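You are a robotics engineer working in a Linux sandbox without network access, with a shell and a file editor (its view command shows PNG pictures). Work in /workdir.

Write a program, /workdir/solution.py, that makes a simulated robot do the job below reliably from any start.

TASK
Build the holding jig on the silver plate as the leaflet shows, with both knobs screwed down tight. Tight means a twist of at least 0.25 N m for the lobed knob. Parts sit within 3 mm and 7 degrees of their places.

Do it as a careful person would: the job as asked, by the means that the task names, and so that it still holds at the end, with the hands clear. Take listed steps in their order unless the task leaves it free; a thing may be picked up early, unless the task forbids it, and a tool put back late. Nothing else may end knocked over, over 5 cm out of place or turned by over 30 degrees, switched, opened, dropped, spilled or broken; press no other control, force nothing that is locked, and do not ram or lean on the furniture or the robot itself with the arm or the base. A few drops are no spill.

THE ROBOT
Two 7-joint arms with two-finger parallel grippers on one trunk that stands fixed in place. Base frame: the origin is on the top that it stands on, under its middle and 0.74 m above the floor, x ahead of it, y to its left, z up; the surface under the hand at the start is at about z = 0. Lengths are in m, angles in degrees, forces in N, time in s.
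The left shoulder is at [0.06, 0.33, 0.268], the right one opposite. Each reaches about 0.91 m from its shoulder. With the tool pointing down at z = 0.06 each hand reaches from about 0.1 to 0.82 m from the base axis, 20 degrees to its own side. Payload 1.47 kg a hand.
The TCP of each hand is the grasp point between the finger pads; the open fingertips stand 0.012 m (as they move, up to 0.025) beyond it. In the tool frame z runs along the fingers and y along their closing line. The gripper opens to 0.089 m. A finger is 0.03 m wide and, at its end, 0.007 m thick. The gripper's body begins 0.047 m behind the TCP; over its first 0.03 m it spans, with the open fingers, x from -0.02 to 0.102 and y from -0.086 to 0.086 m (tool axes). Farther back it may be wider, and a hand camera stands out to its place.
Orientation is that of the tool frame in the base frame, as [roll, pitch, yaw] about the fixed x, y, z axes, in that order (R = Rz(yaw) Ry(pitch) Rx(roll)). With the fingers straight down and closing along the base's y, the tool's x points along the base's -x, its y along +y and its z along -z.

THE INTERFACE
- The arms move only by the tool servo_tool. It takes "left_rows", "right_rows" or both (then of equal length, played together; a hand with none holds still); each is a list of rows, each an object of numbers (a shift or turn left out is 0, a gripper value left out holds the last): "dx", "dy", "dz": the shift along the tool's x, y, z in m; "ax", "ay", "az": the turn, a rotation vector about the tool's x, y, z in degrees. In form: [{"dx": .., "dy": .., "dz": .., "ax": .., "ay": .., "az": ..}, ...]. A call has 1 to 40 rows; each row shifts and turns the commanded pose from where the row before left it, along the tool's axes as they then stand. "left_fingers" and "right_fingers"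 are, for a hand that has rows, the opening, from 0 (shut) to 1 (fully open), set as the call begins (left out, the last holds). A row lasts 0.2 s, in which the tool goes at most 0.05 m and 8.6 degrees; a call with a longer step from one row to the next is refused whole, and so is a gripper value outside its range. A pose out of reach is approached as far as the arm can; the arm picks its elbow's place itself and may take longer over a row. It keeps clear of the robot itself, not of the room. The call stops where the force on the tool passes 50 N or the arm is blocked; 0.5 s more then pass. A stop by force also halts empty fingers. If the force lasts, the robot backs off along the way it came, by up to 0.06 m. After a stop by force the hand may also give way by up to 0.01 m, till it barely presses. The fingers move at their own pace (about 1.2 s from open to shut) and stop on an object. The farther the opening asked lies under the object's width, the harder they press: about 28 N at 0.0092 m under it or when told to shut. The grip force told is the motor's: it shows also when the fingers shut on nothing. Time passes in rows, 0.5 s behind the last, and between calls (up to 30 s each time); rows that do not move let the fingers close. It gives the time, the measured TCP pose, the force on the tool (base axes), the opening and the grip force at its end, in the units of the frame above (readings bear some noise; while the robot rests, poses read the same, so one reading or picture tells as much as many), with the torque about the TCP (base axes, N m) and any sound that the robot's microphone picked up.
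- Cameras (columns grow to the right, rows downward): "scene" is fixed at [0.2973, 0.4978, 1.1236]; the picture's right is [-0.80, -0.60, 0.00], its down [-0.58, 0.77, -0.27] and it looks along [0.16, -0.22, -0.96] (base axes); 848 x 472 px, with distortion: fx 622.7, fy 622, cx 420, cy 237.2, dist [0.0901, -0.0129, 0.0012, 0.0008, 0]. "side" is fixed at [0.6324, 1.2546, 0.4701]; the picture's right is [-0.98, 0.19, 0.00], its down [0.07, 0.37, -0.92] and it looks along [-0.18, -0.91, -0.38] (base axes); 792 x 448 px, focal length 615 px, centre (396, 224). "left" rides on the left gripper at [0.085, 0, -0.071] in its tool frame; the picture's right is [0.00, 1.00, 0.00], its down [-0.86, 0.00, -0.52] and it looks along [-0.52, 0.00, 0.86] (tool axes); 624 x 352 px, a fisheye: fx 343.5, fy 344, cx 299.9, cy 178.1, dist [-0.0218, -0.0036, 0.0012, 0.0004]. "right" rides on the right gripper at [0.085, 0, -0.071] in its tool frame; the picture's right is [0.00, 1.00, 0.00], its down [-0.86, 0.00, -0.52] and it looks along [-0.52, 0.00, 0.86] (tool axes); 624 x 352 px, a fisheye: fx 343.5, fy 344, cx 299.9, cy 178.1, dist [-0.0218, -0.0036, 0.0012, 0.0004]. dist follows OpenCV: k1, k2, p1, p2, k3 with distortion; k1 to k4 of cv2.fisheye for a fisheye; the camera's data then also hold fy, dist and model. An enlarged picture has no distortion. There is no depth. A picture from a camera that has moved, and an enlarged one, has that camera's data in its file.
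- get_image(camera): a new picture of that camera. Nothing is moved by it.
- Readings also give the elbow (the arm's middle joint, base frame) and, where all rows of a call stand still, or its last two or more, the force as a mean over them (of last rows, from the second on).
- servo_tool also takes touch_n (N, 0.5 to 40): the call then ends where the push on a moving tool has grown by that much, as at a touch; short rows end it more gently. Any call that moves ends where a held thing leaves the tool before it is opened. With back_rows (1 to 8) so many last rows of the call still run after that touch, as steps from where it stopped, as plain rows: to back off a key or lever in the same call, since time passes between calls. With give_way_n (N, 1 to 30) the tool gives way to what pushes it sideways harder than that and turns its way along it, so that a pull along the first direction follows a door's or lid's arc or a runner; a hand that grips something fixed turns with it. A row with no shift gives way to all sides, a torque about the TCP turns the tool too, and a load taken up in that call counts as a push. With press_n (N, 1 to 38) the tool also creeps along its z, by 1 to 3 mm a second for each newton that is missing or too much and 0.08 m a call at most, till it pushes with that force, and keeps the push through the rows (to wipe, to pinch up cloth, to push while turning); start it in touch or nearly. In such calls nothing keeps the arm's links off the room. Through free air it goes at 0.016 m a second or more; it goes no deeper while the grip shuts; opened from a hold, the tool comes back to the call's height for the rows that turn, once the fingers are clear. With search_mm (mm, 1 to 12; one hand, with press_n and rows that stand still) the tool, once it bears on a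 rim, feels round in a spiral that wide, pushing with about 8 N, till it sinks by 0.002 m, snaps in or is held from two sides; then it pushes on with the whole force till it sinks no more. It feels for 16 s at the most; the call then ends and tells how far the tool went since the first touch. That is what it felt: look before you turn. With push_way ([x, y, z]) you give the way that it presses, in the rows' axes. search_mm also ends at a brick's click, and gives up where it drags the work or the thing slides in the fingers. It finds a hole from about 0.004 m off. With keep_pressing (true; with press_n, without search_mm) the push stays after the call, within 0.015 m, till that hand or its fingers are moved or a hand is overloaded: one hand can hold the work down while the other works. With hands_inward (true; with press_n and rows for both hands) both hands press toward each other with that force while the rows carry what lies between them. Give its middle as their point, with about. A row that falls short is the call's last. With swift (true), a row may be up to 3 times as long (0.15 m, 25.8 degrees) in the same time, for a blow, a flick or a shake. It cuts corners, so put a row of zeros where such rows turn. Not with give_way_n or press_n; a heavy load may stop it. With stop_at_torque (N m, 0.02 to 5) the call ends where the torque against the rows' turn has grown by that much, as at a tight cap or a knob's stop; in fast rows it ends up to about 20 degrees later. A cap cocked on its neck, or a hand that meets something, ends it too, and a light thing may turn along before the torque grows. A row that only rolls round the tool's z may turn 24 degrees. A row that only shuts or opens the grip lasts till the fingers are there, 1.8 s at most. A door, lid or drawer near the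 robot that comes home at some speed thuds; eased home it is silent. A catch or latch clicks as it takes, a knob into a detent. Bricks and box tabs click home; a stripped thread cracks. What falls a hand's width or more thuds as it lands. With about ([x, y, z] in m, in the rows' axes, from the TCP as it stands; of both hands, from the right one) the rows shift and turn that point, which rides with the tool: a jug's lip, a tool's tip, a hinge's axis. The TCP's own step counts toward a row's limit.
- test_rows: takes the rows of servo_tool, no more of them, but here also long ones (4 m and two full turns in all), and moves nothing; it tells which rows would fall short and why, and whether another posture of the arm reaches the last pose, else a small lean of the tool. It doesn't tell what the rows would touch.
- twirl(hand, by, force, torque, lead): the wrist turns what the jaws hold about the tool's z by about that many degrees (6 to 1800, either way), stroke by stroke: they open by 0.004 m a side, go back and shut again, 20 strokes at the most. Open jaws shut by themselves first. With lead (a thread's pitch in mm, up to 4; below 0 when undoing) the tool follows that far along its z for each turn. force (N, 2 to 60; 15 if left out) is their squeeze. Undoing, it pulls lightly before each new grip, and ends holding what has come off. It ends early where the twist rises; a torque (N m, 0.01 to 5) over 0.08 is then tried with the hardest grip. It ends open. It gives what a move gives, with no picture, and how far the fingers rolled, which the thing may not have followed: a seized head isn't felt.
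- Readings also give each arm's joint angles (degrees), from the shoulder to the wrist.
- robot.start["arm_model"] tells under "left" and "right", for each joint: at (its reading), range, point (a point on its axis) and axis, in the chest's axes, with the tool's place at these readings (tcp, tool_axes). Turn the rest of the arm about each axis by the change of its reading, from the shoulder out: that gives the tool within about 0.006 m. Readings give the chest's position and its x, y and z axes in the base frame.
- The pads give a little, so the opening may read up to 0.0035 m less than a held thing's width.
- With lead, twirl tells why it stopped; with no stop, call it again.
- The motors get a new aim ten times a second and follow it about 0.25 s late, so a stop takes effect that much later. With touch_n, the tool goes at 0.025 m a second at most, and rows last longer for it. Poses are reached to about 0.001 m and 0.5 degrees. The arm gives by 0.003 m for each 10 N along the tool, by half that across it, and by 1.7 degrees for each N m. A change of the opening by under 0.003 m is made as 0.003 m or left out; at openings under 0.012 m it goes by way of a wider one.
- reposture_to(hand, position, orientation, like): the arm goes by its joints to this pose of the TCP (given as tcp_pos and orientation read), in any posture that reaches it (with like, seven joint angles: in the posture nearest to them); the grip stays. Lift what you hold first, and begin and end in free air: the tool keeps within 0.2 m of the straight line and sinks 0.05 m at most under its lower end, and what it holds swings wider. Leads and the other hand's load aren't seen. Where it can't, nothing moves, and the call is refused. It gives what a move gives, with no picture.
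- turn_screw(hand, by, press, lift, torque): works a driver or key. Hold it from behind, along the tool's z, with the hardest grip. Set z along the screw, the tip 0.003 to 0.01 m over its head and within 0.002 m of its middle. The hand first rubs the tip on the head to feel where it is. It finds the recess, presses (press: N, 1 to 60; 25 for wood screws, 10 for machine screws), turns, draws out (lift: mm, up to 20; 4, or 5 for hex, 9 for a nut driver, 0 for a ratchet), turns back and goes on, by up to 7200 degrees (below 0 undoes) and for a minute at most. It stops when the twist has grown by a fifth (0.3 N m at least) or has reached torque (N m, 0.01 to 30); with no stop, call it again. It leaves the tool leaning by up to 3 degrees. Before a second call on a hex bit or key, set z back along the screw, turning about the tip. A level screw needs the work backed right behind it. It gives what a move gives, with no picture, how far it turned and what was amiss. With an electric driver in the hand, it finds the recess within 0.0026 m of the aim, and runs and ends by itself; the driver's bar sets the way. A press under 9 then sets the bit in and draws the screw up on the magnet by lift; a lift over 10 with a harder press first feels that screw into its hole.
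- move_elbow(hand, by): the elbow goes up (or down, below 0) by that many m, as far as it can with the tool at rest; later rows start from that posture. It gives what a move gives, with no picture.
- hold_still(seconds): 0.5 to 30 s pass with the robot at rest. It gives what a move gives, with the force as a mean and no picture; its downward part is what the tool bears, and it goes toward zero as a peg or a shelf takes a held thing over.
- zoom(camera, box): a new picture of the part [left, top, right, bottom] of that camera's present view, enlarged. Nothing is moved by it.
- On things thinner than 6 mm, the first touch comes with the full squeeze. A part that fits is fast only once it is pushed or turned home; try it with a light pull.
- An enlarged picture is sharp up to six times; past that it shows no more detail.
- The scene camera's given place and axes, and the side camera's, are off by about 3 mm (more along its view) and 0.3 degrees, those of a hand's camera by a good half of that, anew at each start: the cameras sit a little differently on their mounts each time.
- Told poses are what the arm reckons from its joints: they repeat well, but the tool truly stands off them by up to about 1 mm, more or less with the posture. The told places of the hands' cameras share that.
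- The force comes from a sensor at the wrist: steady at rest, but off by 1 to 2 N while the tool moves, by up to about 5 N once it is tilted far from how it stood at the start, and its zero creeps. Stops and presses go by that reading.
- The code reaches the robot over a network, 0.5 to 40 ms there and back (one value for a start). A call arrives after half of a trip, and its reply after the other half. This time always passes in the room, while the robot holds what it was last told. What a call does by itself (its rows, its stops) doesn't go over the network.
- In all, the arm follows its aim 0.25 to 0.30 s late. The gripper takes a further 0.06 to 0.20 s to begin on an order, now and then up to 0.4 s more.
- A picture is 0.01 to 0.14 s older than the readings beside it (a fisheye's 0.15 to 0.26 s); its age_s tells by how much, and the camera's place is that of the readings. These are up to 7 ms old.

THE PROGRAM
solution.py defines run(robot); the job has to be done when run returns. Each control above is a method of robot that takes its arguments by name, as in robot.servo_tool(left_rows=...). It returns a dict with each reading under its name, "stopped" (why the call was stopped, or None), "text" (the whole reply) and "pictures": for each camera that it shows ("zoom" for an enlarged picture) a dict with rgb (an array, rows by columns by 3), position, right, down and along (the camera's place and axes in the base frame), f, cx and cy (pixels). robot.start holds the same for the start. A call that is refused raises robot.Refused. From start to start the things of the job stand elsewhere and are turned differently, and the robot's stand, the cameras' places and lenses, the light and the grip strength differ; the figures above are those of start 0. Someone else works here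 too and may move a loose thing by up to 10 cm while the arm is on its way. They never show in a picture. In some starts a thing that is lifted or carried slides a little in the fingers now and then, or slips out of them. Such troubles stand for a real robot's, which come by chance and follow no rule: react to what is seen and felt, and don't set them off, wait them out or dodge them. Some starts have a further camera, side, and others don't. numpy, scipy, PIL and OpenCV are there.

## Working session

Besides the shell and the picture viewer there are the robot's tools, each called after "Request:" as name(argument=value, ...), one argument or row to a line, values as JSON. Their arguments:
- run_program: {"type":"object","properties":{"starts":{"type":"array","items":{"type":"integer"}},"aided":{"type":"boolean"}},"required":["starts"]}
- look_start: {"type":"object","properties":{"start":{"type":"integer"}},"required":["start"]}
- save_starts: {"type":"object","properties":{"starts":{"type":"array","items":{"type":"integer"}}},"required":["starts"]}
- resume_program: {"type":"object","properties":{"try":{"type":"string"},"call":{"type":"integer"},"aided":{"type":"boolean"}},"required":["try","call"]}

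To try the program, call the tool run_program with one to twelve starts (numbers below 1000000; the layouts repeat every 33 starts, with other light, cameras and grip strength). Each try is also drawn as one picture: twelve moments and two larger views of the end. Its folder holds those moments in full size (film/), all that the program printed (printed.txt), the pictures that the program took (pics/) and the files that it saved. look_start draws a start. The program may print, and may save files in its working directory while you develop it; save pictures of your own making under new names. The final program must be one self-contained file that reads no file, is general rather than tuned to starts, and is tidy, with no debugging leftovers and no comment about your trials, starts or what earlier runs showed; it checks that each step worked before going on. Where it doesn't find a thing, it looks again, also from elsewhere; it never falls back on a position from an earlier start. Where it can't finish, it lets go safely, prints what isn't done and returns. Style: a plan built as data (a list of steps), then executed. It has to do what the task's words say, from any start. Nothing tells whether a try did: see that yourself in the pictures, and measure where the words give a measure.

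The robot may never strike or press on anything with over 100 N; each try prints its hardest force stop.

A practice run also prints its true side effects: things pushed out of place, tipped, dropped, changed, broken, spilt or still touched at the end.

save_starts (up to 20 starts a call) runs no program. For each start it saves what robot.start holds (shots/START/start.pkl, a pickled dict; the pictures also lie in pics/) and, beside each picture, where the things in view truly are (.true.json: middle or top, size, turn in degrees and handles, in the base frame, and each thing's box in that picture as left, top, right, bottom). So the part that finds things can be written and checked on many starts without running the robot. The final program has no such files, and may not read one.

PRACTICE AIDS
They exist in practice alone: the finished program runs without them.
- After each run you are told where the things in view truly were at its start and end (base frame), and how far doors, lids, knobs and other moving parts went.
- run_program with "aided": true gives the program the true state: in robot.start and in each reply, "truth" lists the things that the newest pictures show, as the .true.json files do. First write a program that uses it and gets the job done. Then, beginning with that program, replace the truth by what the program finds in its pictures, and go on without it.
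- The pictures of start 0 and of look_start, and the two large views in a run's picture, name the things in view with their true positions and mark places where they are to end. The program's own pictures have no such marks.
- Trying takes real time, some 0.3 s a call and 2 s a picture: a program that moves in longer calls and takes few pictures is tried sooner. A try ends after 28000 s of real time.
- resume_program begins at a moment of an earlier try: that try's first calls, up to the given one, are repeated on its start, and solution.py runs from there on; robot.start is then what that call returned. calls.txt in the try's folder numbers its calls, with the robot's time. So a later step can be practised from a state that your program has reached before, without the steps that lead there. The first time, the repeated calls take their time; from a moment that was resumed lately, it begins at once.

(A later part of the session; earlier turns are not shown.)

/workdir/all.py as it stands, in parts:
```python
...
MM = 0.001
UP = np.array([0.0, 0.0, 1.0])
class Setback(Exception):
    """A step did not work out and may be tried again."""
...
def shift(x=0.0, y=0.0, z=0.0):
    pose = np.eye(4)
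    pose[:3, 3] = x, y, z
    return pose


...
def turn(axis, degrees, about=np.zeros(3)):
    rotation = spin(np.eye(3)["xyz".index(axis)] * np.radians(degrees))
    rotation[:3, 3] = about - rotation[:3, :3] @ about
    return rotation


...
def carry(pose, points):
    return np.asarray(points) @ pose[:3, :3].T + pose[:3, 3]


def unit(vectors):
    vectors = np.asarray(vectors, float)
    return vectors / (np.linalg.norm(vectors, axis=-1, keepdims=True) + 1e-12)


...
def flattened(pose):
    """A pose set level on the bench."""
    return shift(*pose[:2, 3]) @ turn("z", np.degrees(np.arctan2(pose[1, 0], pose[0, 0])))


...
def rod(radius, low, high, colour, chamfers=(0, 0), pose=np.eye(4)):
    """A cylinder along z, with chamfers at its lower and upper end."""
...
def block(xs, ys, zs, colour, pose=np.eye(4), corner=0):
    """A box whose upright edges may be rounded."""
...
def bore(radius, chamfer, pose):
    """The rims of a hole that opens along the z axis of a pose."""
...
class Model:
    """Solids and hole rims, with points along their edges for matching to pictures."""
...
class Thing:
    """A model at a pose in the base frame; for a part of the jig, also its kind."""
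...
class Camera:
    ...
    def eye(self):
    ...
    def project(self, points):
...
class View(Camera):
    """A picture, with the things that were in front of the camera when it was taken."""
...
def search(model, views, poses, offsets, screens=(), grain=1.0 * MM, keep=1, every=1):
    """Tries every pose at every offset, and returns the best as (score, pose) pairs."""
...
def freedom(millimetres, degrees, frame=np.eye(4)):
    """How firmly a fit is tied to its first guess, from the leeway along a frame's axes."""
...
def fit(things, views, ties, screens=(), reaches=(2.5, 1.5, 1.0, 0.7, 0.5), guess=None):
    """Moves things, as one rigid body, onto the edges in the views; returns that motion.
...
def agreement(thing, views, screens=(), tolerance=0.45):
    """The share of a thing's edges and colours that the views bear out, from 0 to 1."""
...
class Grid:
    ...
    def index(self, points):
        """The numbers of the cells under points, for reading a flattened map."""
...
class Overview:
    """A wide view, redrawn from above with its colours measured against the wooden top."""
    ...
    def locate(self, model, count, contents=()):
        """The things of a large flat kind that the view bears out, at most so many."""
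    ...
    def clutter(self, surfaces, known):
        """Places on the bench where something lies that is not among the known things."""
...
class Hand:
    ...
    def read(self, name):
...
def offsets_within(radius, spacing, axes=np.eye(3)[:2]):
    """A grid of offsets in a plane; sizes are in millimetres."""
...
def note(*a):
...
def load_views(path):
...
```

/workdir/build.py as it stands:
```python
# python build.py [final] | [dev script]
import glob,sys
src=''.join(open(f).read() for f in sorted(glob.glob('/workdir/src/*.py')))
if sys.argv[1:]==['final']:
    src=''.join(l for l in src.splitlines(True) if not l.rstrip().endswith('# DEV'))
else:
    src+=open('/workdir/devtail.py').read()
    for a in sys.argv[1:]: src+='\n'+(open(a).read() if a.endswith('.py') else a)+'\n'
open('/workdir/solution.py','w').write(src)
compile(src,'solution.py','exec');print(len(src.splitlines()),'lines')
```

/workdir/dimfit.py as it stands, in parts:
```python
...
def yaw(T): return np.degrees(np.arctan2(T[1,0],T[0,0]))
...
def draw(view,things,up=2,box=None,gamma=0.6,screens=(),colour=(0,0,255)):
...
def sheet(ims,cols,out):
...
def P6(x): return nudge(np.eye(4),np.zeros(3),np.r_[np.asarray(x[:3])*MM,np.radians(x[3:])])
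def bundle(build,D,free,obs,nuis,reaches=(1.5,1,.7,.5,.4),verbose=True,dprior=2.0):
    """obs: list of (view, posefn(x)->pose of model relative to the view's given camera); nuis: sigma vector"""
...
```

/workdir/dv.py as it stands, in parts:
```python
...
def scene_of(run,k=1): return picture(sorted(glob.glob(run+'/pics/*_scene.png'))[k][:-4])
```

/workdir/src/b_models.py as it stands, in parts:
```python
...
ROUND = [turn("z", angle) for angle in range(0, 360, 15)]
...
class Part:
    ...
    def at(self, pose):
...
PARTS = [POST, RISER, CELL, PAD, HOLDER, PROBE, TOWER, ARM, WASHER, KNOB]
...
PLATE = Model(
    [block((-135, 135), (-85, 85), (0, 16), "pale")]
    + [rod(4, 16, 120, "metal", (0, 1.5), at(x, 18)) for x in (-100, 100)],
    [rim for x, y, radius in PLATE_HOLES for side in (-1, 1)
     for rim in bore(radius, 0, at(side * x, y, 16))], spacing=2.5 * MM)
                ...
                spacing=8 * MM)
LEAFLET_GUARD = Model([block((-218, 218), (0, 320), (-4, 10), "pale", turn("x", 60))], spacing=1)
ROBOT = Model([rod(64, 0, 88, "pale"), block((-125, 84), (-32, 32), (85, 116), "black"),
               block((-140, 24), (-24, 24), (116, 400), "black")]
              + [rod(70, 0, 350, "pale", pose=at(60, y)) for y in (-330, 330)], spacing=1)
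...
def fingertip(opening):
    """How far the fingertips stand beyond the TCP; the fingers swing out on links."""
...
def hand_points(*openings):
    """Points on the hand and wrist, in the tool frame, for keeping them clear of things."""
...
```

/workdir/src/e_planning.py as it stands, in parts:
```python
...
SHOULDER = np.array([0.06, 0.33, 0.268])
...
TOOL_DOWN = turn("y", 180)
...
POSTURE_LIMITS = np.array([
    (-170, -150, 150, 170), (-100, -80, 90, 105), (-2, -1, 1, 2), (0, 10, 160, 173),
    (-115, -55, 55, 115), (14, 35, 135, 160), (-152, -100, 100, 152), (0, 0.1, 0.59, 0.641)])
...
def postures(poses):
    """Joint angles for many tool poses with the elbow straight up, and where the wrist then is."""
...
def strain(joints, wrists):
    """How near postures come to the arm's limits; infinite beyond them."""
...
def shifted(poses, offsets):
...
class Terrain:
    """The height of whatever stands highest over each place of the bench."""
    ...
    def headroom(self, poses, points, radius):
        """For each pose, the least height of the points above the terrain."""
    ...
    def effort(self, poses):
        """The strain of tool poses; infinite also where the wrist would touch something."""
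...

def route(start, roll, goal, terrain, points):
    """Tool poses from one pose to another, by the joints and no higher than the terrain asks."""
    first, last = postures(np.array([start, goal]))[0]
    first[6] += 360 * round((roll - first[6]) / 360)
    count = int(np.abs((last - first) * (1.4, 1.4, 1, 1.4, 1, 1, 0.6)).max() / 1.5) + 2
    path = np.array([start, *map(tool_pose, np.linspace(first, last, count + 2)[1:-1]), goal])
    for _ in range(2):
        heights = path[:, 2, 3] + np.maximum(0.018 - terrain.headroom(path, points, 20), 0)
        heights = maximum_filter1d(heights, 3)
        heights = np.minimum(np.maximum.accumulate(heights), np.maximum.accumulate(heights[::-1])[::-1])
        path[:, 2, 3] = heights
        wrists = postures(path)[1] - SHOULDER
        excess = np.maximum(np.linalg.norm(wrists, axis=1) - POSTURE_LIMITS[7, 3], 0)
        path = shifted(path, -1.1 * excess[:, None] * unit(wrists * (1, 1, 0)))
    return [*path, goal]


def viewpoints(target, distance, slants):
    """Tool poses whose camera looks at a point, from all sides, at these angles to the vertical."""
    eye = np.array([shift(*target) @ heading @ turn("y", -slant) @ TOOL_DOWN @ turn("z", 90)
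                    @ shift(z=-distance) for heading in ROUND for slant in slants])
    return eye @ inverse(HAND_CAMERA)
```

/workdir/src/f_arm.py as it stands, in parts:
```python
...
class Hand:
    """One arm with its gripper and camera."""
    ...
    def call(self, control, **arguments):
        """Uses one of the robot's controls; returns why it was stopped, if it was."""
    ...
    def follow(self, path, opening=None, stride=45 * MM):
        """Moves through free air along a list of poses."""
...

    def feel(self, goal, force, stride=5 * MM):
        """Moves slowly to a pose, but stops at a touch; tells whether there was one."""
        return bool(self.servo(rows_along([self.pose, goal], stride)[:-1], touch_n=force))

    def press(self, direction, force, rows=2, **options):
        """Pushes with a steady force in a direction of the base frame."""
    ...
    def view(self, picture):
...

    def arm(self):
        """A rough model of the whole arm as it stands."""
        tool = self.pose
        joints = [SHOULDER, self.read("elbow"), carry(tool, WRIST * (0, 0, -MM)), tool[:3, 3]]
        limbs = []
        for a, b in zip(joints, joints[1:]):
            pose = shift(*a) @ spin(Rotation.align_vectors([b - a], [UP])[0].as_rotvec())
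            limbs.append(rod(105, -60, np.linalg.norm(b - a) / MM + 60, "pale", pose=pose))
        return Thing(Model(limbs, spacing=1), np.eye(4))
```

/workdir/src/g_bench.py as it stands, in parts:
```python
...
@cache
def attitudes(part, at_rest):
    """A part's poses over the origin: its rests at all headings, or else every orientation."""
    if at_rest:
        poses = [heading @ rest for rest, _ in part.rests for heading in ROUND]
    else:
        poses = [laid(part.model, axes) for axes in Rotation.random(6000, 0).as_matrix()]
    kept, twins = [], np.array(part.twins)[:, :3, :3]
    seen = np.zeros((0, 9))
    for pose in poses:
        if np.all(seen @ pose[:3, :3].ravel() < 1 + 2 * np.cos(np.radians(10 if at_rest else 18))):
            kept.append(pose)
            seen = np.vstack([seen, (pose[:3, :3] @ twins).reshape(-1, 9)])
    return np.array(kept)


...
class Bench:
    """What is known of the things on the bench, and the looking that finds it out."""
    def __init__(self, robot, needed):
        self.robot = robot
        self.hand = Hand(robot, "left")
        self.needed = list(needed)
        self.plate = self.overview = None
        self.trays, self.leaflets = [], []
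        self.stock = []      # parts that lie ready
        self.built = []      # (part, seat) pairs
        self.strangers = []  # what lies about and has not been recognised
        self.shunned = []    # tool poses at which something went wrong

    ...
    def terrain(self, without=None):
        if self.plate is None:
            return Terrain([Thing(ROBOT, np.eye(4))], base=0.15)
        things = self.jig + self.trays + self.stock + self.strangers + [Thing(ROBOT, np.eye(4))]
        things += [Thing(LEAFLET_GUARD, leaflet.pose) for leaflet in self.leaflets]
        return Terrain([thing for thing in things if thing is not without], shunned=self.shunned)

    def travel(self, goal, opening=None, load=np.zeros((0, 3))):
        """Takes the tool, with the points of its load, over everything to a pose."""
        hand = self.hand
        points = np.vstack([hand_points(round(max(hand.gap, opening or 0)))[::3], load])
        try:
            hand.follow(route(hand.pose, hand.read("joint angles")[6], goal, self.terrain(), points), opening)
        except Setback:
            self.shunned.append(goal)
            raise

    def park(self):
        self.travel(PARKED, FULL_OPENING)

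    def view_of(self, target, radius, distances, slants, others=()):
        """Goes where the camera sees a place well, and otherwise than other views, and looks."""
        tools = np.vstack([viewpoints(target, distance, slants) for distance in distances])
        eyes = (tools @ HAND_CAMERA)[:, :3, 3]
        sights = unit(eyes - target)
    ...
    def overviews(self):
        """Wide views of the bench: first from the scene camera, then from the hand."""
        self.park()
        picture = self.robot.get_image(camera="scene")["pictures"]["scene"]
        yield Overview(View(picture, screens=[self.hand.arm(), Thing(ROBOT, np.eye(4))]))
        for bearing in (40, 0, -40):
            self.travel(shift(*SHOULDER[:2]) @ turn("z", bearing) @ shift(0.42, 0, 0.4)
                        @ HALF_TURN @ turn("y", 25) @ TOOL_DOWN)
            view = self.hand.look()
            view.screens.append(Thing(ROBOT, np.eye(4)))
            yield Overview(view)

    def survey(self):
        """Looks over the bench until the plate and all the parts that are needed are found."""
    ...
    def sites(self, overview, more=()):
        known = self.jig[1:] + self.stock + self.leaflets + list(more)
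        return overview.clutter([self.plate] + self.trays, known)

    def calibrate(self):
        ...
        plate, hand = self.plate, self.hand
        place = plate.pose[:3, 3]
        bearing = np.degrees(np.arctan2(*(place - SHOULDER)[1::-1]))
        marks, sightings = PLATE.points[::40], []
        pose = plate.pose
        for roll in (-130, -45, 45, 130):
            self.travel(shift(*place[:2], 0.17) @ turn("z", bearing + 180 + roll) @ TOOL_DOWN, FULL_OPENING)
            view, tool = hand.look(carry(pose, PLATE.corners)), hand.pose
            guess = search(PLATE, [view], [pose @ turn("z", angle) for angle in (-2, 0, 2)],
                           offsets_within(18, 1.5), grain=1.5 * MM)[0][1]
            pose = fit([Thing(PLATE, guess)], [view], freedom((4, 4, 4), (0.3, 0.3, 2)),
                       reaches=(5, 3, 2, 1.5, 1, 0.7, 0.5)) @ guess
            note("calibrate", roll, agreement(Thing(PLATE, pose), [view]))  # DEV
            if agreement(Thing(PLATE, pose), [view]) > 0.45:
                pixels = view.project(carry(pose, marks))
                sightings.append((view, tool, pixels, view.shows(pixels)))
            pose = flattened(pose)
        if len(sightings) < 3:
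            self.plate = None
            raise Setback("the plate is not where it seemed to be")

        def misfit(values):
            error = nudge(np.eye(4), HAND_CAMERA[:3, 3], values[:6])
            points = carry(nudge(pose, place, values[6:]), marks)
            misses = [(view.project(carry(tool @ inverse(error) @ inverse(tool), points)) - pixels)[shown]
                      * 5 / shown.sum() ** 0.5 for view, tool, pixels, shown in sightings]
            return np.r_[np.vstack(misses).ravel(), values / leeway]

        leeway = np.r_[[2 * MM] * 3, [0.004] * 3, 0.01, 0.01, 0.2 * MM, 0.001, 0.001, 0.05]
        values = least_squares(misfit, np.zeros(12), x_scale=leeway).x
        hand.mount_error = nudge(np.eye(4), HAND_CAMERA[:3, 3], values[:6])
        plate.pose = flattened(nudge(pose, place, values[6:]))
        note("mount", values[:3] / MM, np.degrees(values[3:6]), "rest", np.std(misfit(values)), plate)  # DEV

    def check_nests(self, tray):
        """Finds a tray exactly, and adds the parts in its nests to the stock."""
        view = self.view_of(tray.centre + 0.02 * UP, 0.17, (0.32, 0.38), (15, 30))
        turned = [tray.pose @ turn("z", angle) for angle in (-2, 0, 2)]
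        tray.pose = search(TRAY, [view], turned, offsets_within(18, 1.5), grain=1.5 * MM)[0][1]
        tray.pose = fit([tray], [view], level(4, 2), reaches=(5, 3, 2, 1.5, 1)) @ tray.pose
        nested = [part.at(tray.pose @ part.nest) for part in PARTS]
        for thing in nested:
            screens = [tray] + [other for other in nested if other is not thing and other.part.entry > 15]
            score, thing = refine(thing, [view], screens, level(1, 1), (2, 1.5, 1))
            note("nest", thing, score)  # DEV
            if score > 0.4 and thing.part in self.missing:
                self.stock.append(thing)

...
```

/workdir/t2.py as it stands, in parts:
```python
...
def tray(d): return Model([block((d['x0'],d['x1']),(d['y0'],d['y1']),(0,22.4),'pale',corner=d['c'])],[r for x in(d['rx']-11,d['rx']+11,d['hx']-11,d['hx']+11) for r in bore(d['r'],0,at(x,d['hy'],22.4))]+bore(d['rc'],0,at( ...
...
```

```bash
cd /workdir && cat > t.py <<'EOF'
exec(open('dv.py').read())
_ST['quiet']=True
run='runs/008_start49';V=load_views(run);o=Overview(View(scene_of(run)));P=o.locate(PLATE,1)[0].pose;print(P[:3,3]/MM,yaw(P))
v=V[0];ims=[]
t0=time.time();r=search(PLATE,[v],[P@turn('z',a) for a in(-2,0,2)],offsets_within(18,1.5),grain=1.5*MM,keep=3);print(time.time()-t0)
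for s,p in r:
    T=fit([Thing(PLATE,p)],[v],freedom((4,4,4),(.3,.3,2)),reaches=(5,3,2,1.5,1,.7,.5))@p
    print(round(s,2),p[:3,3]/MM,yaw(p),T[:3,3]/MM,yaw(T),agreement(Thing(PLATE,T),[v]));ims.append(draw(v,[Thing(PLATE,T)],500,(0,0,624,624),1))
sheet(ims,3,'v/a.png')
# stud length
def plate(d):
    return Model([block((-135,135),(-85,85),(0,16),"pale")]+[rod(4,16,d['top'],"metal",(0,1.5),at(x*d['sx'],18)) for x in(-1,1)],[rim for x,y,radius in [(d['a'],d['ya'],5),(d['a']-11,18,4),(d['a']+11,18,4),(115,18,4),(d['a']-11,d['yb'],4),(d['a']+11,d['yb'],4)] for side in(-1,1) for rim in bore(radius,0,at(side*x,y,16))],spacing=2.5*MM)
obs=[];nuis=[]
for run in sorted(glob.glob('runs/008*'))[:5]:
    V=load_views(run);P=[t for t in V[-1].things if t.model is PLATE][0].pose
    for v in V[:4]:
        T=fit([Thing(PLATE,P)],[v],freedom((4,4,4),(.5,.5,1)),reaches=(4,3,2,1.5,1,.7,.5))@P
        a=len(nuis);nuis+=[3,3,3,.3,.3,.3];obs.append((v,lambda x,a=a,T=T:T@P6(x[a:a+6])))
D=dict(top=120,sx=100,a=44,ya=71,yb=-57);D,x=bundle(plate,D,list(D),obs,nuis,reaches=(2.5,1.5,1,.7,.5));print(x.reshape(-1,6).mean(0))
EOF
python t.py
```

```text
[463.52 338.82  -0.96] -134.88561428545802
0.021523237228393555
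0.53 [469.52 349.32  -0.96] -134.88561428545802 [470.18 349.79   5.37] -134.93139652527825 0.608380013526645
0.48 [469.52 349.32  -0.96] -136.88561429435032 [470.18 349.78   5.37] -134.9328739333376 0.6080494326506206
0.46 [462.02 337.32  -0.96] -132.88561425073578 [461.52 337.63  -2.06] -134.90412615233205 0.451703329719938
top=118.86(0.06) sx=100.06(0.03) a=43.72(0.02) ya=70.75(0.04) yb=-56.82(0.03) rms 0.053
[-0.03 -0.    0.01  0.   -0.01 -0.  ]
```

```bash
cd /workdir && python - <<'EOF'
s=open('src/b_models.py').read()
s=s.replace('''LEAFLET_GUARD = Model([block((-218, 218), (0, 320), (-4, 10), "pale", turn("x", 60))], spacing=1)''',
'''LEAFLET_AND_WALL = Model([block((-218, 218), (0, 320), (-4, 10), "pale", turn("x", 60)),
                          block((-1000, 1000), (135, 600), (0, 950), "pale")], spacing=1)''')
open('src/b_models.py','w').write(s)
s=open('src/e_planning.py').read()
a=s.index('def route(');b=s.index('def viewpoints')
s=s[:a]+'''def route(start, roll, goal, terrain, points):
    """The shortest of several paths between two tool poses that clear the terrain.

    Each moves the joints evenly, draws the arm in on the way, and is no higher than need be.
    """
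    first, last = postures(np.array([start, goal]))[0]
    first[6] += 360 * round((roll - first[6]) / 360)
    count = int(np.abs((last - first) * (1.4, 1.4, 1, 1.4, 1, 1, 0.6)).max() / 1.5) + 2
    plain = np.array([start, *map(tool_pose, np.linspace(first, last, count + 2)[1:-1]), goal])
    inward = unit((SHOULDER - plain[:, :3, 3]) * (1, 1, 0))
    inward *= np.sin(np.linspace(0, np.pi, len(plain)))[:, None]
    options = []
    for tuck in (0, 0.06, 0.12, 0.2, 0.28, -0.06):
        path = shifted(plain, tuck * inward)
        for _ in range(2):
            heights = path[:, 2, 3] + np.maximum(0.018 - terrain.headroom(path, points, 20), 0)
            heights = maximum_filter1d(heights, 3)
            path[:, 2, 3] = np.minimum(np.maximum.accumulate(heights),
                                       np.maximum.accumulate(heights[::-1])[::-1])
            wrists = postures(path)[1] - SHOULDER
            excess = np.maximum(np.linalg.norm(wrists, axis=1) - POSTURE_LIMITS[7, 3], 0)
            path = shifted(path, -1.1 * excess[:, None] * unit(wrists * (1, 1, 0)))
        if path[:, 2, 3].max() < 0.5 and terrain.headroom(path, points, 8).min() > 0:
            places = np.vstack([start[:3, 3], path[:, :3, 3], goal[:3, 3]])
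            length = np.linalg.norm(np.diff(places, axis=0) * (1, 1, 2), axis=1).sum()
            options.append((length + np.minimum(strain(*postures(path)), 10).mean() / 10, path))
    if not options:
        raise Setback("there is no free way for the arm")
    return [*min(options, key=lambda option: option[0])[1], goal]


'''+s[b:]
open('src/e_planning.py','w').write(s)
s=open('src/f_arm.py').read()
s=s.replace('''    def feel(self''','''    def straighten(self):
        """Brings the elbow back up if it has swung to one side."""
        wrist, elbow = postures(self.pose[None])[1][0] - SHOULDER, self.read("elbow") - SHOULDER
        if abs(elbow @ unit(np.cross(wrist, UP))) > 0.07:
            self.call("move_elbow", hand=self.side, by=0.2)

    def feel(self''')
s=s.replace('''    def arm(self):
        """A rough model of the whole arm as it stands."""''','''    def outline(self):
        """A generous model of the whole arm as it stands."""''')
open('src/f_arm.py','w').write(s)
s=open('src/g_bench.py').read()
s=s.replace('''BALL =''','''RIGHT_PARKED = shift(0.22, -0.35, 0.36) @ TOOL_DOWN
BALL =''')
s=s.replace('''@cache
def attitudes''','''def pin_down(thing, view):
    """Finds the plate or a tray in a view when its place is only roughly known."""
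    poses = [shift(*offset) @ thing.pose @ turn("z", angle)
             for offset in offsets_within(21, 7) for angle in (-2, 0, 2)]
    guesses = search(thing.model, [view], poses, offsets_within(4.5, 1.5), grain=1.5 * MM, keep=5, every=2)
    options = []
    for _, pose in guesses:
        motion = fit([Thing(thing.model, pose)], [view], freedom((4, 4, 3), (0.2, 0.2, 2)),
                     reaches=(5, 3, 2, 1.5, 1, 0.7, 0.5))
        options.append((agreement(Thing(thing.model, motion @ pose), [view]), motion @ pose))
    return max(options, key=lambda option: option[0])


@cache
def attitudes''')
s=s.replace('''        self.needed = list(needed)
''','''        self.needed = list(needed)
        self.fixtures = [Thing(ROBOT, np.eye(4))]
''')
s=s.replace('''            return Terrain([Thing(ROBOT, np.eye(4))], base=0.15)
        things = self.jig + self.trays + self.stock + self.strangers + [Thing(ROBOT, np.eye(4))]
        things += [Thing(LEAFLET_GUARD, leaflet.pose) for leaflet in self.leaflets]''','''            return Terrain(self.fixtures, base=0.15)
        things = self.jig + self.trays + self.stock + self.strangers + self.fixtures
        things += [Thing(LEAFLET_AND_WALL, leaflet.pose) for leaflet in self.leaflets]''')
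s=s.replace('''            self.shunned.append(goal)
            raise

''','''            self.shunned.append(goal)
            raise
        hand.straighten()

    def stow_right_arm(self):
        right = Hand(self.robot, "right")
        right.follow([shift(*right.pose[:2, 3], RIGHT_PARKED[2, 3]) @ TOOL_DOWN, RIGHT_PARKED])
        self.fixtures.append(right.outline())

''')
s=s.replace("screens=[self.hand.arm(), Thing(ROBOT, np.eye(4))]","screens=[self.hand.outline(), *self.fixtures]").replace("view.screens.append(Thing(ROBOT, np.eye(4)))","view.screens += self.fixtures")
a=s.index("            guess = search(PLATE");b=s.index("                pixels = view.project(carry(pose, marks))")
s=s[:a]+'''            score, pose = pin_down(Thing(PLATE, pose), view)
            note("calibrate", roll, score)  # DEV
            if score > 0.5:
'''+s[b:]
s=s.replace("x_scale=leeway).x","x_scale=leeway, loss=\"soft_l1\").x")
a=s.index("        turned = [tray.pose");b=s.index("        nested = [part.at(tray.pose @ part.nest) for part in PARTS]\n        for thing")
s=s[:a]+"        tray.pose = flattened(pin_down(tray, view)[1])\n"+s[b:]
s=s.replace('''        return overview.clutter([self.plate] + self.trays, known)''','''        surfaces = [self.plate] + self.trays
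        return sorted(overview.clutter(surfaces, known),
                      key=lambda site: min(np.linalg.norm(site - thing.centre) for thing in surfaces))''')
open('src/g_bench.py','w').write(s)
EOF
cat > x_touch.py <<'EOF'
def run(robot):
    b=Bench(robot,PARTS*2);h=b.hand
    b.stow_right_arm()
    def ident(self,site,views,hints):
        note('site',site/MM);return []
    Bench.identify=ident
    ov=Bench.overviews
    def one(self):
        yield next(ov(self))
    Bench.overviews=one
    b.survey()
    near=min(b.trays,key=lambda t:t.pose[0,3]);far=max(b.trays,key=lambda t:t.pose[0,3])
    for n,p in [('table',np.array([.36,.52,0])),('plate',carry(b.plate.pose,[0,0,.016])),('near',carry(near.pose,[-.04,-.03,.022])),('far',carry(far.pose,[.045,-.045,.022]))]:
        best=min([shift(*p)@r@TOOL_DOWN@at(z=-fingertip(0)) for r in ROUND],key=lambda T:b.terrain().effort(T[None])[0]-100*b.terrain().headroom((at(z=10)@T)[None],hand_points(0,20),8)[0])
        b.travel(at(z=60)@best,0);h.follow([at(z=8)@best]);h.press(-UP,4,8);z=h.pose[2,3]/MM-fingertip(0);f=h.read('force')
        h.press(-UP,12,8);print(n,round(z,2),f,round(h.pose[2,3]/MM-fingertip(0),2),h.read('force'))
        h.follow([at(z=60)@best])
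    print(len(b.stock),len(b.strangers),_ST['t'])
EOF
python build.py x_touch.py && python -c "import solution"
```

```text
1604 lines
```

Request:
run_program(
  starts=[34,37,49,40],
)

```text
start 34: the program crashed; ended at 86 s after 41 calls; force stops 0; side effects: none; picture: runs/009_start34/film.png
truly, at the start (base frame, m): jig plate middle [0.454, 0.338, 0.06], turned -135.0 degrees; riser block middle [0.8, 0.45, 0.021], turned 41.0 degrees; load cell middle [0.677, 0.554, 0.029], turned -135.0 degrees; rest pad middle [0.564, 0.531, 0.029], turned -135.0 degrees; probe holder middle [0.695, 0.401, 0.017], turned 136.0 degrees; touch probe middle [0.632, 0.509, 0.041], turned -135.0 degrees; stop post middle [0.59, 0.467, 0.047], turned -135.0 degrees; clamp tower middle [0.779, 0.562, 0.057], turned -135.0 degrees; clamp arm middle [0.737, 0.614, 0.032], turned -135.0 degrees; brass washer middle [0.688, 0.655, 0.032], turned -135.0 degrees; riser block middle [0.349, 0.046, 0.021], turned -38.0 degrees; load cell middle [0.25, 0.127, 0.029], turned -135.0 degrees; rest pad middle [0.136, 0.104, 0.029], turned -135.0 degrees; probe holder middle [0.262, -0.025, 0.024], turned -179.0 degrees; touch probe middle [0.205, 0.082, 0.041], turned -135.0 degrees; stop post middle [0.163, 0.04, 0.047], turned -135.0 degrees
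truly, at the end (base frame, m): jig plate middle [0.454, 0.338, 0.06], turned -135.0 degrees; riser block middle [0.8, 0.45, 0.021], turned 41.0 degrees; load cell middle [0.677, 0.554, 0.029], turned -135.0 degrees; rest pad middle [0.564, 0.531, 0.029], turned -135.0 degrees; probe holder middle [0.695, 0.401, 0.017], turned 136.0 degrees; touch probe middle [0.632, 0.509, 0.041], turned -135.0 degrees; stop post middle [0.59, 0.467, 0.047], turned -135.0 degrees; clamp tower middle [0.779, 0.562, 0.057], turned -135.0 degrees; clamp arm middle [0.737, 0.614, 0.032], turned -135.0 degrees; brass washer middle [0.688, 0.655, 0.032], turned -135.0 degrees; riser block middle [0.349, 0.046, 0.021], turned -38.0 degrees; load cell middle [0.25, 0.127, 0.029], turned -135.0 degrees; rest pad middle [0.136, 0.104, 0.029], turned -135.0 degrees; probe holder middle [0.262, -0.025, 0.024], turned -179.0 degrees; touch probe middle [0.205, 0.082, 0.041], turned -135.0 degrees; stop post middle [0.163, 0.04, 0.047], turned -135.0 degrees
table -0.07 [-1.2 -0.3  4.9] -0.17 [-5.  -2.6 13.8]
Traceback (most recent call last):
  File "solution.py", line 1602, in run
    h.follow([at(z=60)@best])
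    ~~~~~~~~^^^^^^^^^^^^^^^^^
  File "solution.py", line 1204, in follow
    raise Setback("the arm fell short of its goal")
<run_path>.Setback: the arm fell short of its goal

start 37: the program crashed; ended at 70 s after 34 calls; force stops 0; side effects: none; picture: runs/009_start37/film.png
truly, at the start (base frame, m): jig plate middle [0.419, 0.303, 0.06], turned -135.0 degrees; riser block middle [0.7, 0.354, 0.021], turned 155.0 degrees; load cell middle [0.643, 0.506, 0.029], turned -136.0 degrees; rest pad middle [0.53, 0.486, 0.029], turned -136.0 degrees; probe holder middle [0.68, 0.451, 0.037], turned -136.0 degrees; touch probe middle [0.598, 0.463, 0.041], turned -136.0 degrees; stop post middle [0.555, 0.421, 0.047], turned -136.0 degrees; clamp tower middle [0.745, 0.513, 0.057], turned -136.0 degrees; clamp arm middle [0.705, 0.565, 0.032], turned -136.0 degrees; brass washer middle [0.657, 0.608, 0.032], turned -136.0 degrees; riser block middle [0.255, -0.059, 0.021], turned 55.0 degrees; load cell middle [0.214, 0.091, 0.029], turned -135.0 degrees; rest pad middle [0.101, 0.069, 0.029], turned -135.0 degrees; probe holder middle [0.28, -0.02, 0.024], turned -79.0 degrees; touch probe middle [0.17, 0.047, 0.041], turned -135.0 degrees; stop post middle [0.127, 0.004, 0.047], turned -135.0 degrees
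truly, at the end (base frame, m): jig plate middle [0.419, 0.303, 0.06], turned -135.0 degrees; riser block middle [0.7, 0.354, 0.021], turned 155.0 degrees; load cell middle [0.643, 0.506, 0.029], turned -136.0 degrees; rest pad middle [0.53, 0.486, 0.029], turned -136.0 degrees; probe holder middle [0.68, 0.451, 0.037], turned -136.0 degrees; touch probe middle [0.598, 0.463, 0.041], turned -136.0 degrees; stop post middle [0.555, 0.421, 0.047], turned -136.0 degrees; clamp tower middle [0.745, 0.513, 0.057], turned -136.0 degrees; clamp arm middle [0.705, 0.565, 0.032], turned -136.0 degrees; brass washer middle [0.657, 0.608, 0.032], turned -136.0 degrees; riser block middle [0.255, -0.059, 0.021], turned 55.0 degrees; load cell middle [0.214, 0.091, 0.029], turned -135.0 degrees; rest pad middle [0.101, 0.069, 0.029], turned -135.0 degrees; probe holder middle [0.28, -0.02, 0.024], turned -79.0 degrees; touch probe middle [0.17, 0.047, 0.041], turned -135.0 degrees; stop post middle [0.127, 0.004, 0.047], turned -135.0 degrees
table 0.33 [-1.7 -0.6  5. ] 0.33 [-4.2 -2.3 11.3]
Traceback (most recent call last):
  File "solution.py", line 1602, in run
    h.follow([at(z=60)@best])
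    ~~~~~~~~^^^^^^^^^^^^^^^^^
  File "solution.py", line 1204, in follow
    raise Setback("the arm fell short of its goal")
<run_path>.Setback: the arm fell short of its goal

start 49: the program crashed; ended at 99 s after 45 calls; force stops 0; side effects: none; picture: runs/009_start49/film.png
truly, at the start (base frame, m): jig plate middle [0.454, 0.338, 0.06], turned -135.0 degrees; riser block middle [0.802, 0.46, 0.021], turned 32.0 degrees; load cell middle [0.68, 0.571, 0.029], turned -138.0 degrees; rest pad middle [0.566, 0.554, 0.029], turned -138.0 degrees; probe holder middle [0.634, 0.348, 0.017], turned -59.0 degrees; touch probe middle [0.633, 0.529, 0.041], turned -138.0 degrees; stop post middle [0.588, 0.489, 0.047], turned -138.0 degrees; clamp tower middle [0.782, 0.573, 0.057], turned -138.0 degrees; clamp arm middle [0.744, 0.628, 0.032], turned -138.0 degrees; brass washer middle [0.697, 0.672, 0.032], turned -138.0 degrees; riser block middle [0.274, -0.059, 0.021], turned -109.0 degrees; load cell middle [0.358, 0.01, 0.016], turned -120.0 degrees; rest pad middle [0.112, 0.133, 0.029], turned -142.0 degrees; probe holder middle [0.258, 0.084, 0.037], turned -142.0 degrees; touch probe middle [0.177, 0.103, 0.041], turned -142.0 degrees; stop post middle [0.13, 0.066, 0.047], turned -142.0 degrees
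truly, at the end (base frame, m): jig plate middle [0.454, 0.338, 0.06], turned -135.0 degrees; riser block middle [0.802, 0.46, 0.021], turned 32.0 degrees; load cell middle [0.68, 0.571, 0.029], turned -138.0 degrees; rest pad middle [0.566, 0.554, 0.029], turned -138.0 degrees; probe holder middle [0.634, 0.348, 0.017], turned -59.0 degrees; touch probe middle [0.633, 0.529, 0.041], turned -138.0 degrees; stop post middle [0.588, 0.489, 0.047], turned -138.0 degrees; clamp tower middle [0.782, 0.573, 0.057], turned -138.0 degrees; clamp arm middle [0.744, 0.628, 0.032], turned -138.0 degrees; brass washer middle [0.697, 0.672, 0.032], turned -138.0 degrees; riser block middle [0.274, -0.059, 0.021], turned -109.0 degrees; load cell middle [0.358, 0.01, 0.016], turned -120.0 degrees; rest pad middle [0.112, 0.133, 0.029], turned -142.0 degrees; probe holder middle [0.258, 0.084, 0.037], turned -142.0 degrees; touch probe middle [0.177, 0.103, 0.041], turned -142.0 degrees; stop post middle [0.13, 0.066, 0.047], turned -142.0 degrees
table 0.93 [-1.4 -0.4  3.6] 0.93 [-4.4 -2.5 11.6]
Traceback (most recent call last):
  File "solution.py", line 1602, in run
    h.follow([at(z=60)@best])
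    ~~~~~~~~^^^^^^^^^^^^^^^^^
  File "solution.py", line 1204, in follow
    raise Setback("the arm fell short of its goal")
<run_path>.Setback: the arm fell short of its goal

start 40: the program crashed; ended at 105 s after 50 calls; force stops 0; side effects: none; picture: runs/009_start40/film.png
truly, at the start (base frame, m): jig plate middle [0.489, 0.373, 0.06], turned -135.0 degrees; riser block middle [0.795, 0.463, 0.021], turned 12.0 degrees; load cell middle [0.711, 0.602, 0.029], turned -136.0 degrees; rest pad middle [0.597, 0.582, 0.029], turned -136.0 degrees; probe holder middle [0.712, 0.448, 0.024], turned -133.0 degrees; touch probe middle [0.665, 0.559, 0.041], turned -136.0 degrees; stop post middle [0.622, 0.517, 0.047], turned -136.0 degrees; clamp tower middle [0.813, 0.608, 0.057], turned -136.0 degrees; clamp arm middle [0.773, 0.661, 0.032], turned -136.0 degrees; brass washer middle [0.725, 0.704, 0.032], turned -136.0 degrees; riser block middle [0.341, 0.018, 0.021], turned 106.0 degrees; load cell middle [0.274, -0.045, 0.016], turned 156.0 degrees; rest pad middle [0.129, 0.191, 0.029], turned -152.0 degrees; probe holder middle [0.452, 0.095, 0.017], turned 110.0 degrees; touch probe middle [0.188, 0.15, 0.041], turned -152.0 degrees; stop post middle [0.135, 0.122, 0.047], turned -152.0 degrees
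truly, at the end (base frame, m): jig plate middle [0.489, 0.373, 0.06], turned -135.0 degrees; riser block middle [0.795, 0.463, 0.021], turned 12.0 degrees; load cell middle [0.711, 0.602, 0.029], turned -136.0 degrees; rest pad middle [0.597, 0.582, 0.029], turned -136.0 degrees; probe holder middle [0.712, 0.448, 0.024], turned -133.0 degrees; touch probe middle [0.665, 0.559, 0.041], turned -136.0 degrees; stop post middle [0.622, 0.517, 0.047], turned -136.0 degrees; clamp tower middle [0.813, 0.608, 0.057], turned -136.0 degrees; clamp arm middle [0.773, 0.661, 0.032], turned -136.0 degrees; brass washer middle [0.725, 0.704, 0.032], turned -136.0 degrees; riser block middle [0.341, 0.018, 0.021], turned 106.0 degrees; load cell middle [0.274, -0.045, 0.016], turned 156.0 degrees; rest pad middle [0.129, 0.191, 0.029], turned -152.0 degrees; probe holder middle [0.452, 0.095, 0.017], turned 110.0 degrees; touch probe middle [0.188, 0.15, 0.041], turned -152.0 degrees; stop post middle [0.135, 0.122, 0.047], turned -152.0 degrees
table 0.43 [-1.9 -1.1  4.5] 0.43 [-5.8 -3.5 14.5]
plate 18.53 [-1.4 -0.5  3.3] 18.53 [-6.3 -1.  13.1]
Traceback (most recent call last):
  File "solution.py", line 1602, in run
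    h.follow([at(z=60)@best])
    ~~~~~~~~^^^^^^^^^^^^^^^^^
  File "solution.py", line 1204, in follow
    raise Setback("the arm fell short of its goal")
<run_path>.Setback: the arm fell short of its goal
```

```bash
cd /workdir && tail -11 runs/009_start40/moves.txt | cut -c1-250; grep -h -B1 elbow runs/009_start{34,40}/moves.txt | cut -c1-330 | head -24;  grep -h "mount\|nest" runs/009_start49/log.txt
```

```text
85.6 servo_tool {'left_rows': 11, 'left_fingers': 1.0} -> [0.4992, 0.1026, 0.2103] F[-0.2, -0.2, 0.2] M[0.04, -0.04, 0.01] gap88.9 q[28, 2, 1, 118, -5, 55, 47] 
89.6 servo_tool {'left_rows': 14, 'left_fingers': 0.0} -> [0.3602, 0.5202, 0.0859] F[-0.1, -0.3, 0.2] M[0.04, -0.03, 0.0] gap0.0 q[7, -9, -40, 151, -10, 36, -10] 
90.7 servo_tool {'left_rows': 3} -> [0.3603, 0.52, 0.0319] F[0.1, 0.1, 0.3] M[-0.01, 0.0, 0.01] gap0.0 q[10, 4, -41, 153, 6, 25, -21] 
92.9 servo_tool {'left_rows': 8, 'press_n': 4, 'push_way': [0.0, 0.0, 1.0]} -> [0.3609, 0.5201, 0.0247] F[-1.9, -1.1, 4.5] M[0.0, -0.03, 0.03] gap0.0 q[9, 6, -40, 152, 9, 23, -24] 
95.1 servo_tool {'left_rows': 8, 'press_n': 12, 'push_way': [-0.0, 0.0, 1.0]} -> [0.3609, 0.5202, 0.0247] F[-5.8, -3.5, 14.5] M[-0.04, 0.02, 0.02] gap0.0 q[9, 6, -40, 152, 9, 23, -24] 
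96.2 servo_tool {'left_rows': 3} -> [0.3593, 0.5201, 0.0812] F[-0.4, -0.3, 0.2] M[0.05, -0.06, 0.0] gap0.0 q[8, -8, -42, 152, -10, 35, -10] 
98.7 servo_tool {'left_rows': 6, 'left_fingers': 0.0} -> [0.4904, 0.3724, 0.0993] F[-0.4, -0.2, 0.2] M[0.03, -0.06, 0.01] gap0.0 q[22, 5, -28, 135, 3, 41, 7] 
99.9 servo_tool {'left_rows': 3} -> [0.4903, 0.3747, 0.0481] F[-0.2, -0.4, 0.3] M[0.05, -0.03, 0.0] gap0.0 q[20, 13, -25, 136, 10, 32, 1] 
102.1 servo_tool {'left_rows': 8, 'press_n': 4, 'push_way': [0.0, -0.0, 1.0]} -> [0.4903, 0.375, 0.0428] F[-1.4, -0.5, 3.3] M[0.06, -0.03, 0.02] gap0.0 q[20, 14, -25, 136, 11, 32, 1] 
104.2 servo_tool {'left_rows': 8, 'press_n': 12, 'push_way': [0.0, -0.0, 1.0]} -> [0.4903, 0.375, 0.0428] F[-6.3, -1.0, 13.1] M[0.05, 0.06, -0.01] gap0.0 q[20, 14, -25, 136, 11, 32, 0] 
105.4 servo_tool {'left_rows': 3} -> [0.49, 0.374, 0.0951] F[-0.3, -0.2, 0.1] M[0.03, -0.05, 0.01] gap0.0 q[21, 5, -27, 135, 4, 40, 6] 
29 #3 mount (-2.61 0.61 5.32) (-0.13 -0.00 -0.02) rest 0.32 thing[455.3 336.7 60.0 y-134.9 t0.0]
32 #4 nest stop post[589.1 490.5 47.3 y-138.0 t0.0] 0.56
32 #4 nest riser block[650.2 456.5 31.9 y-138.4 t0.0] 0.19
32 #4 nest load cell[681.4 570.1 28.9 y-138.1 t0.0] 0.30
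32 #4 nest rest pad[566.9 555.2 28.5 y-138.1 t0.0] 0.80
32 #4 nest probe holder[716.1 515.5 37.6 y-138.5 t0.0] 0.21
32 #4 nest touch probe[633.4 530.0 41.2 y-138.0 t0.0] 0.63
32 #4 nest clamp tower[780.9 574.9 56.9 y-136.7 t0.0] 0.61
32 #4 nest clamp arm[742.7 627.6 32.1 y-137.9 t0.0] 0.60
32 #4 nest brass washer[697.3 671.3 32.4 y-138.1 t0.0] 0.36
32 #4 nest lobed knob[631.5 613.5 33.2 y-108.2 t0.0] 0.81
38 #5 nest stop post[133.5 64.4 47.3 y-141.7 t0.0] 0.55
38 #5 nest riser block[188.0 26.9 32.0 y-51.5 t0.0] 0.21
38 #5 nest load cell[227.5 140.6 28.9 y-141.5 t0.0] 0.02
38 #5 nest rest pad[115.4 130.5 28.5 y-141.5 t0.0] 0.74
38 #5 nest probe holder[259.8 82.0 37.5 y-141.5 t0.0] 0.64
38 #5 nest touch probe[180.0 101.4 41.2 y-141.6 t0.0] 0.55
38 #5 nest clamp tower[330.6 137.0 57.2 y-141.6 t0.0] 0.54
38 #5 nest clamp arm[294.6 192.3 32.3 y-141.7 t0.0] 0.57
38 #5 nest brass washer[251.6 239.4 32.4 y-141.5 t0.0] 0.43
38 #5 nest lobed knob[183.9 184.5 32.9 y-111.7 t0.0] 0.69
```

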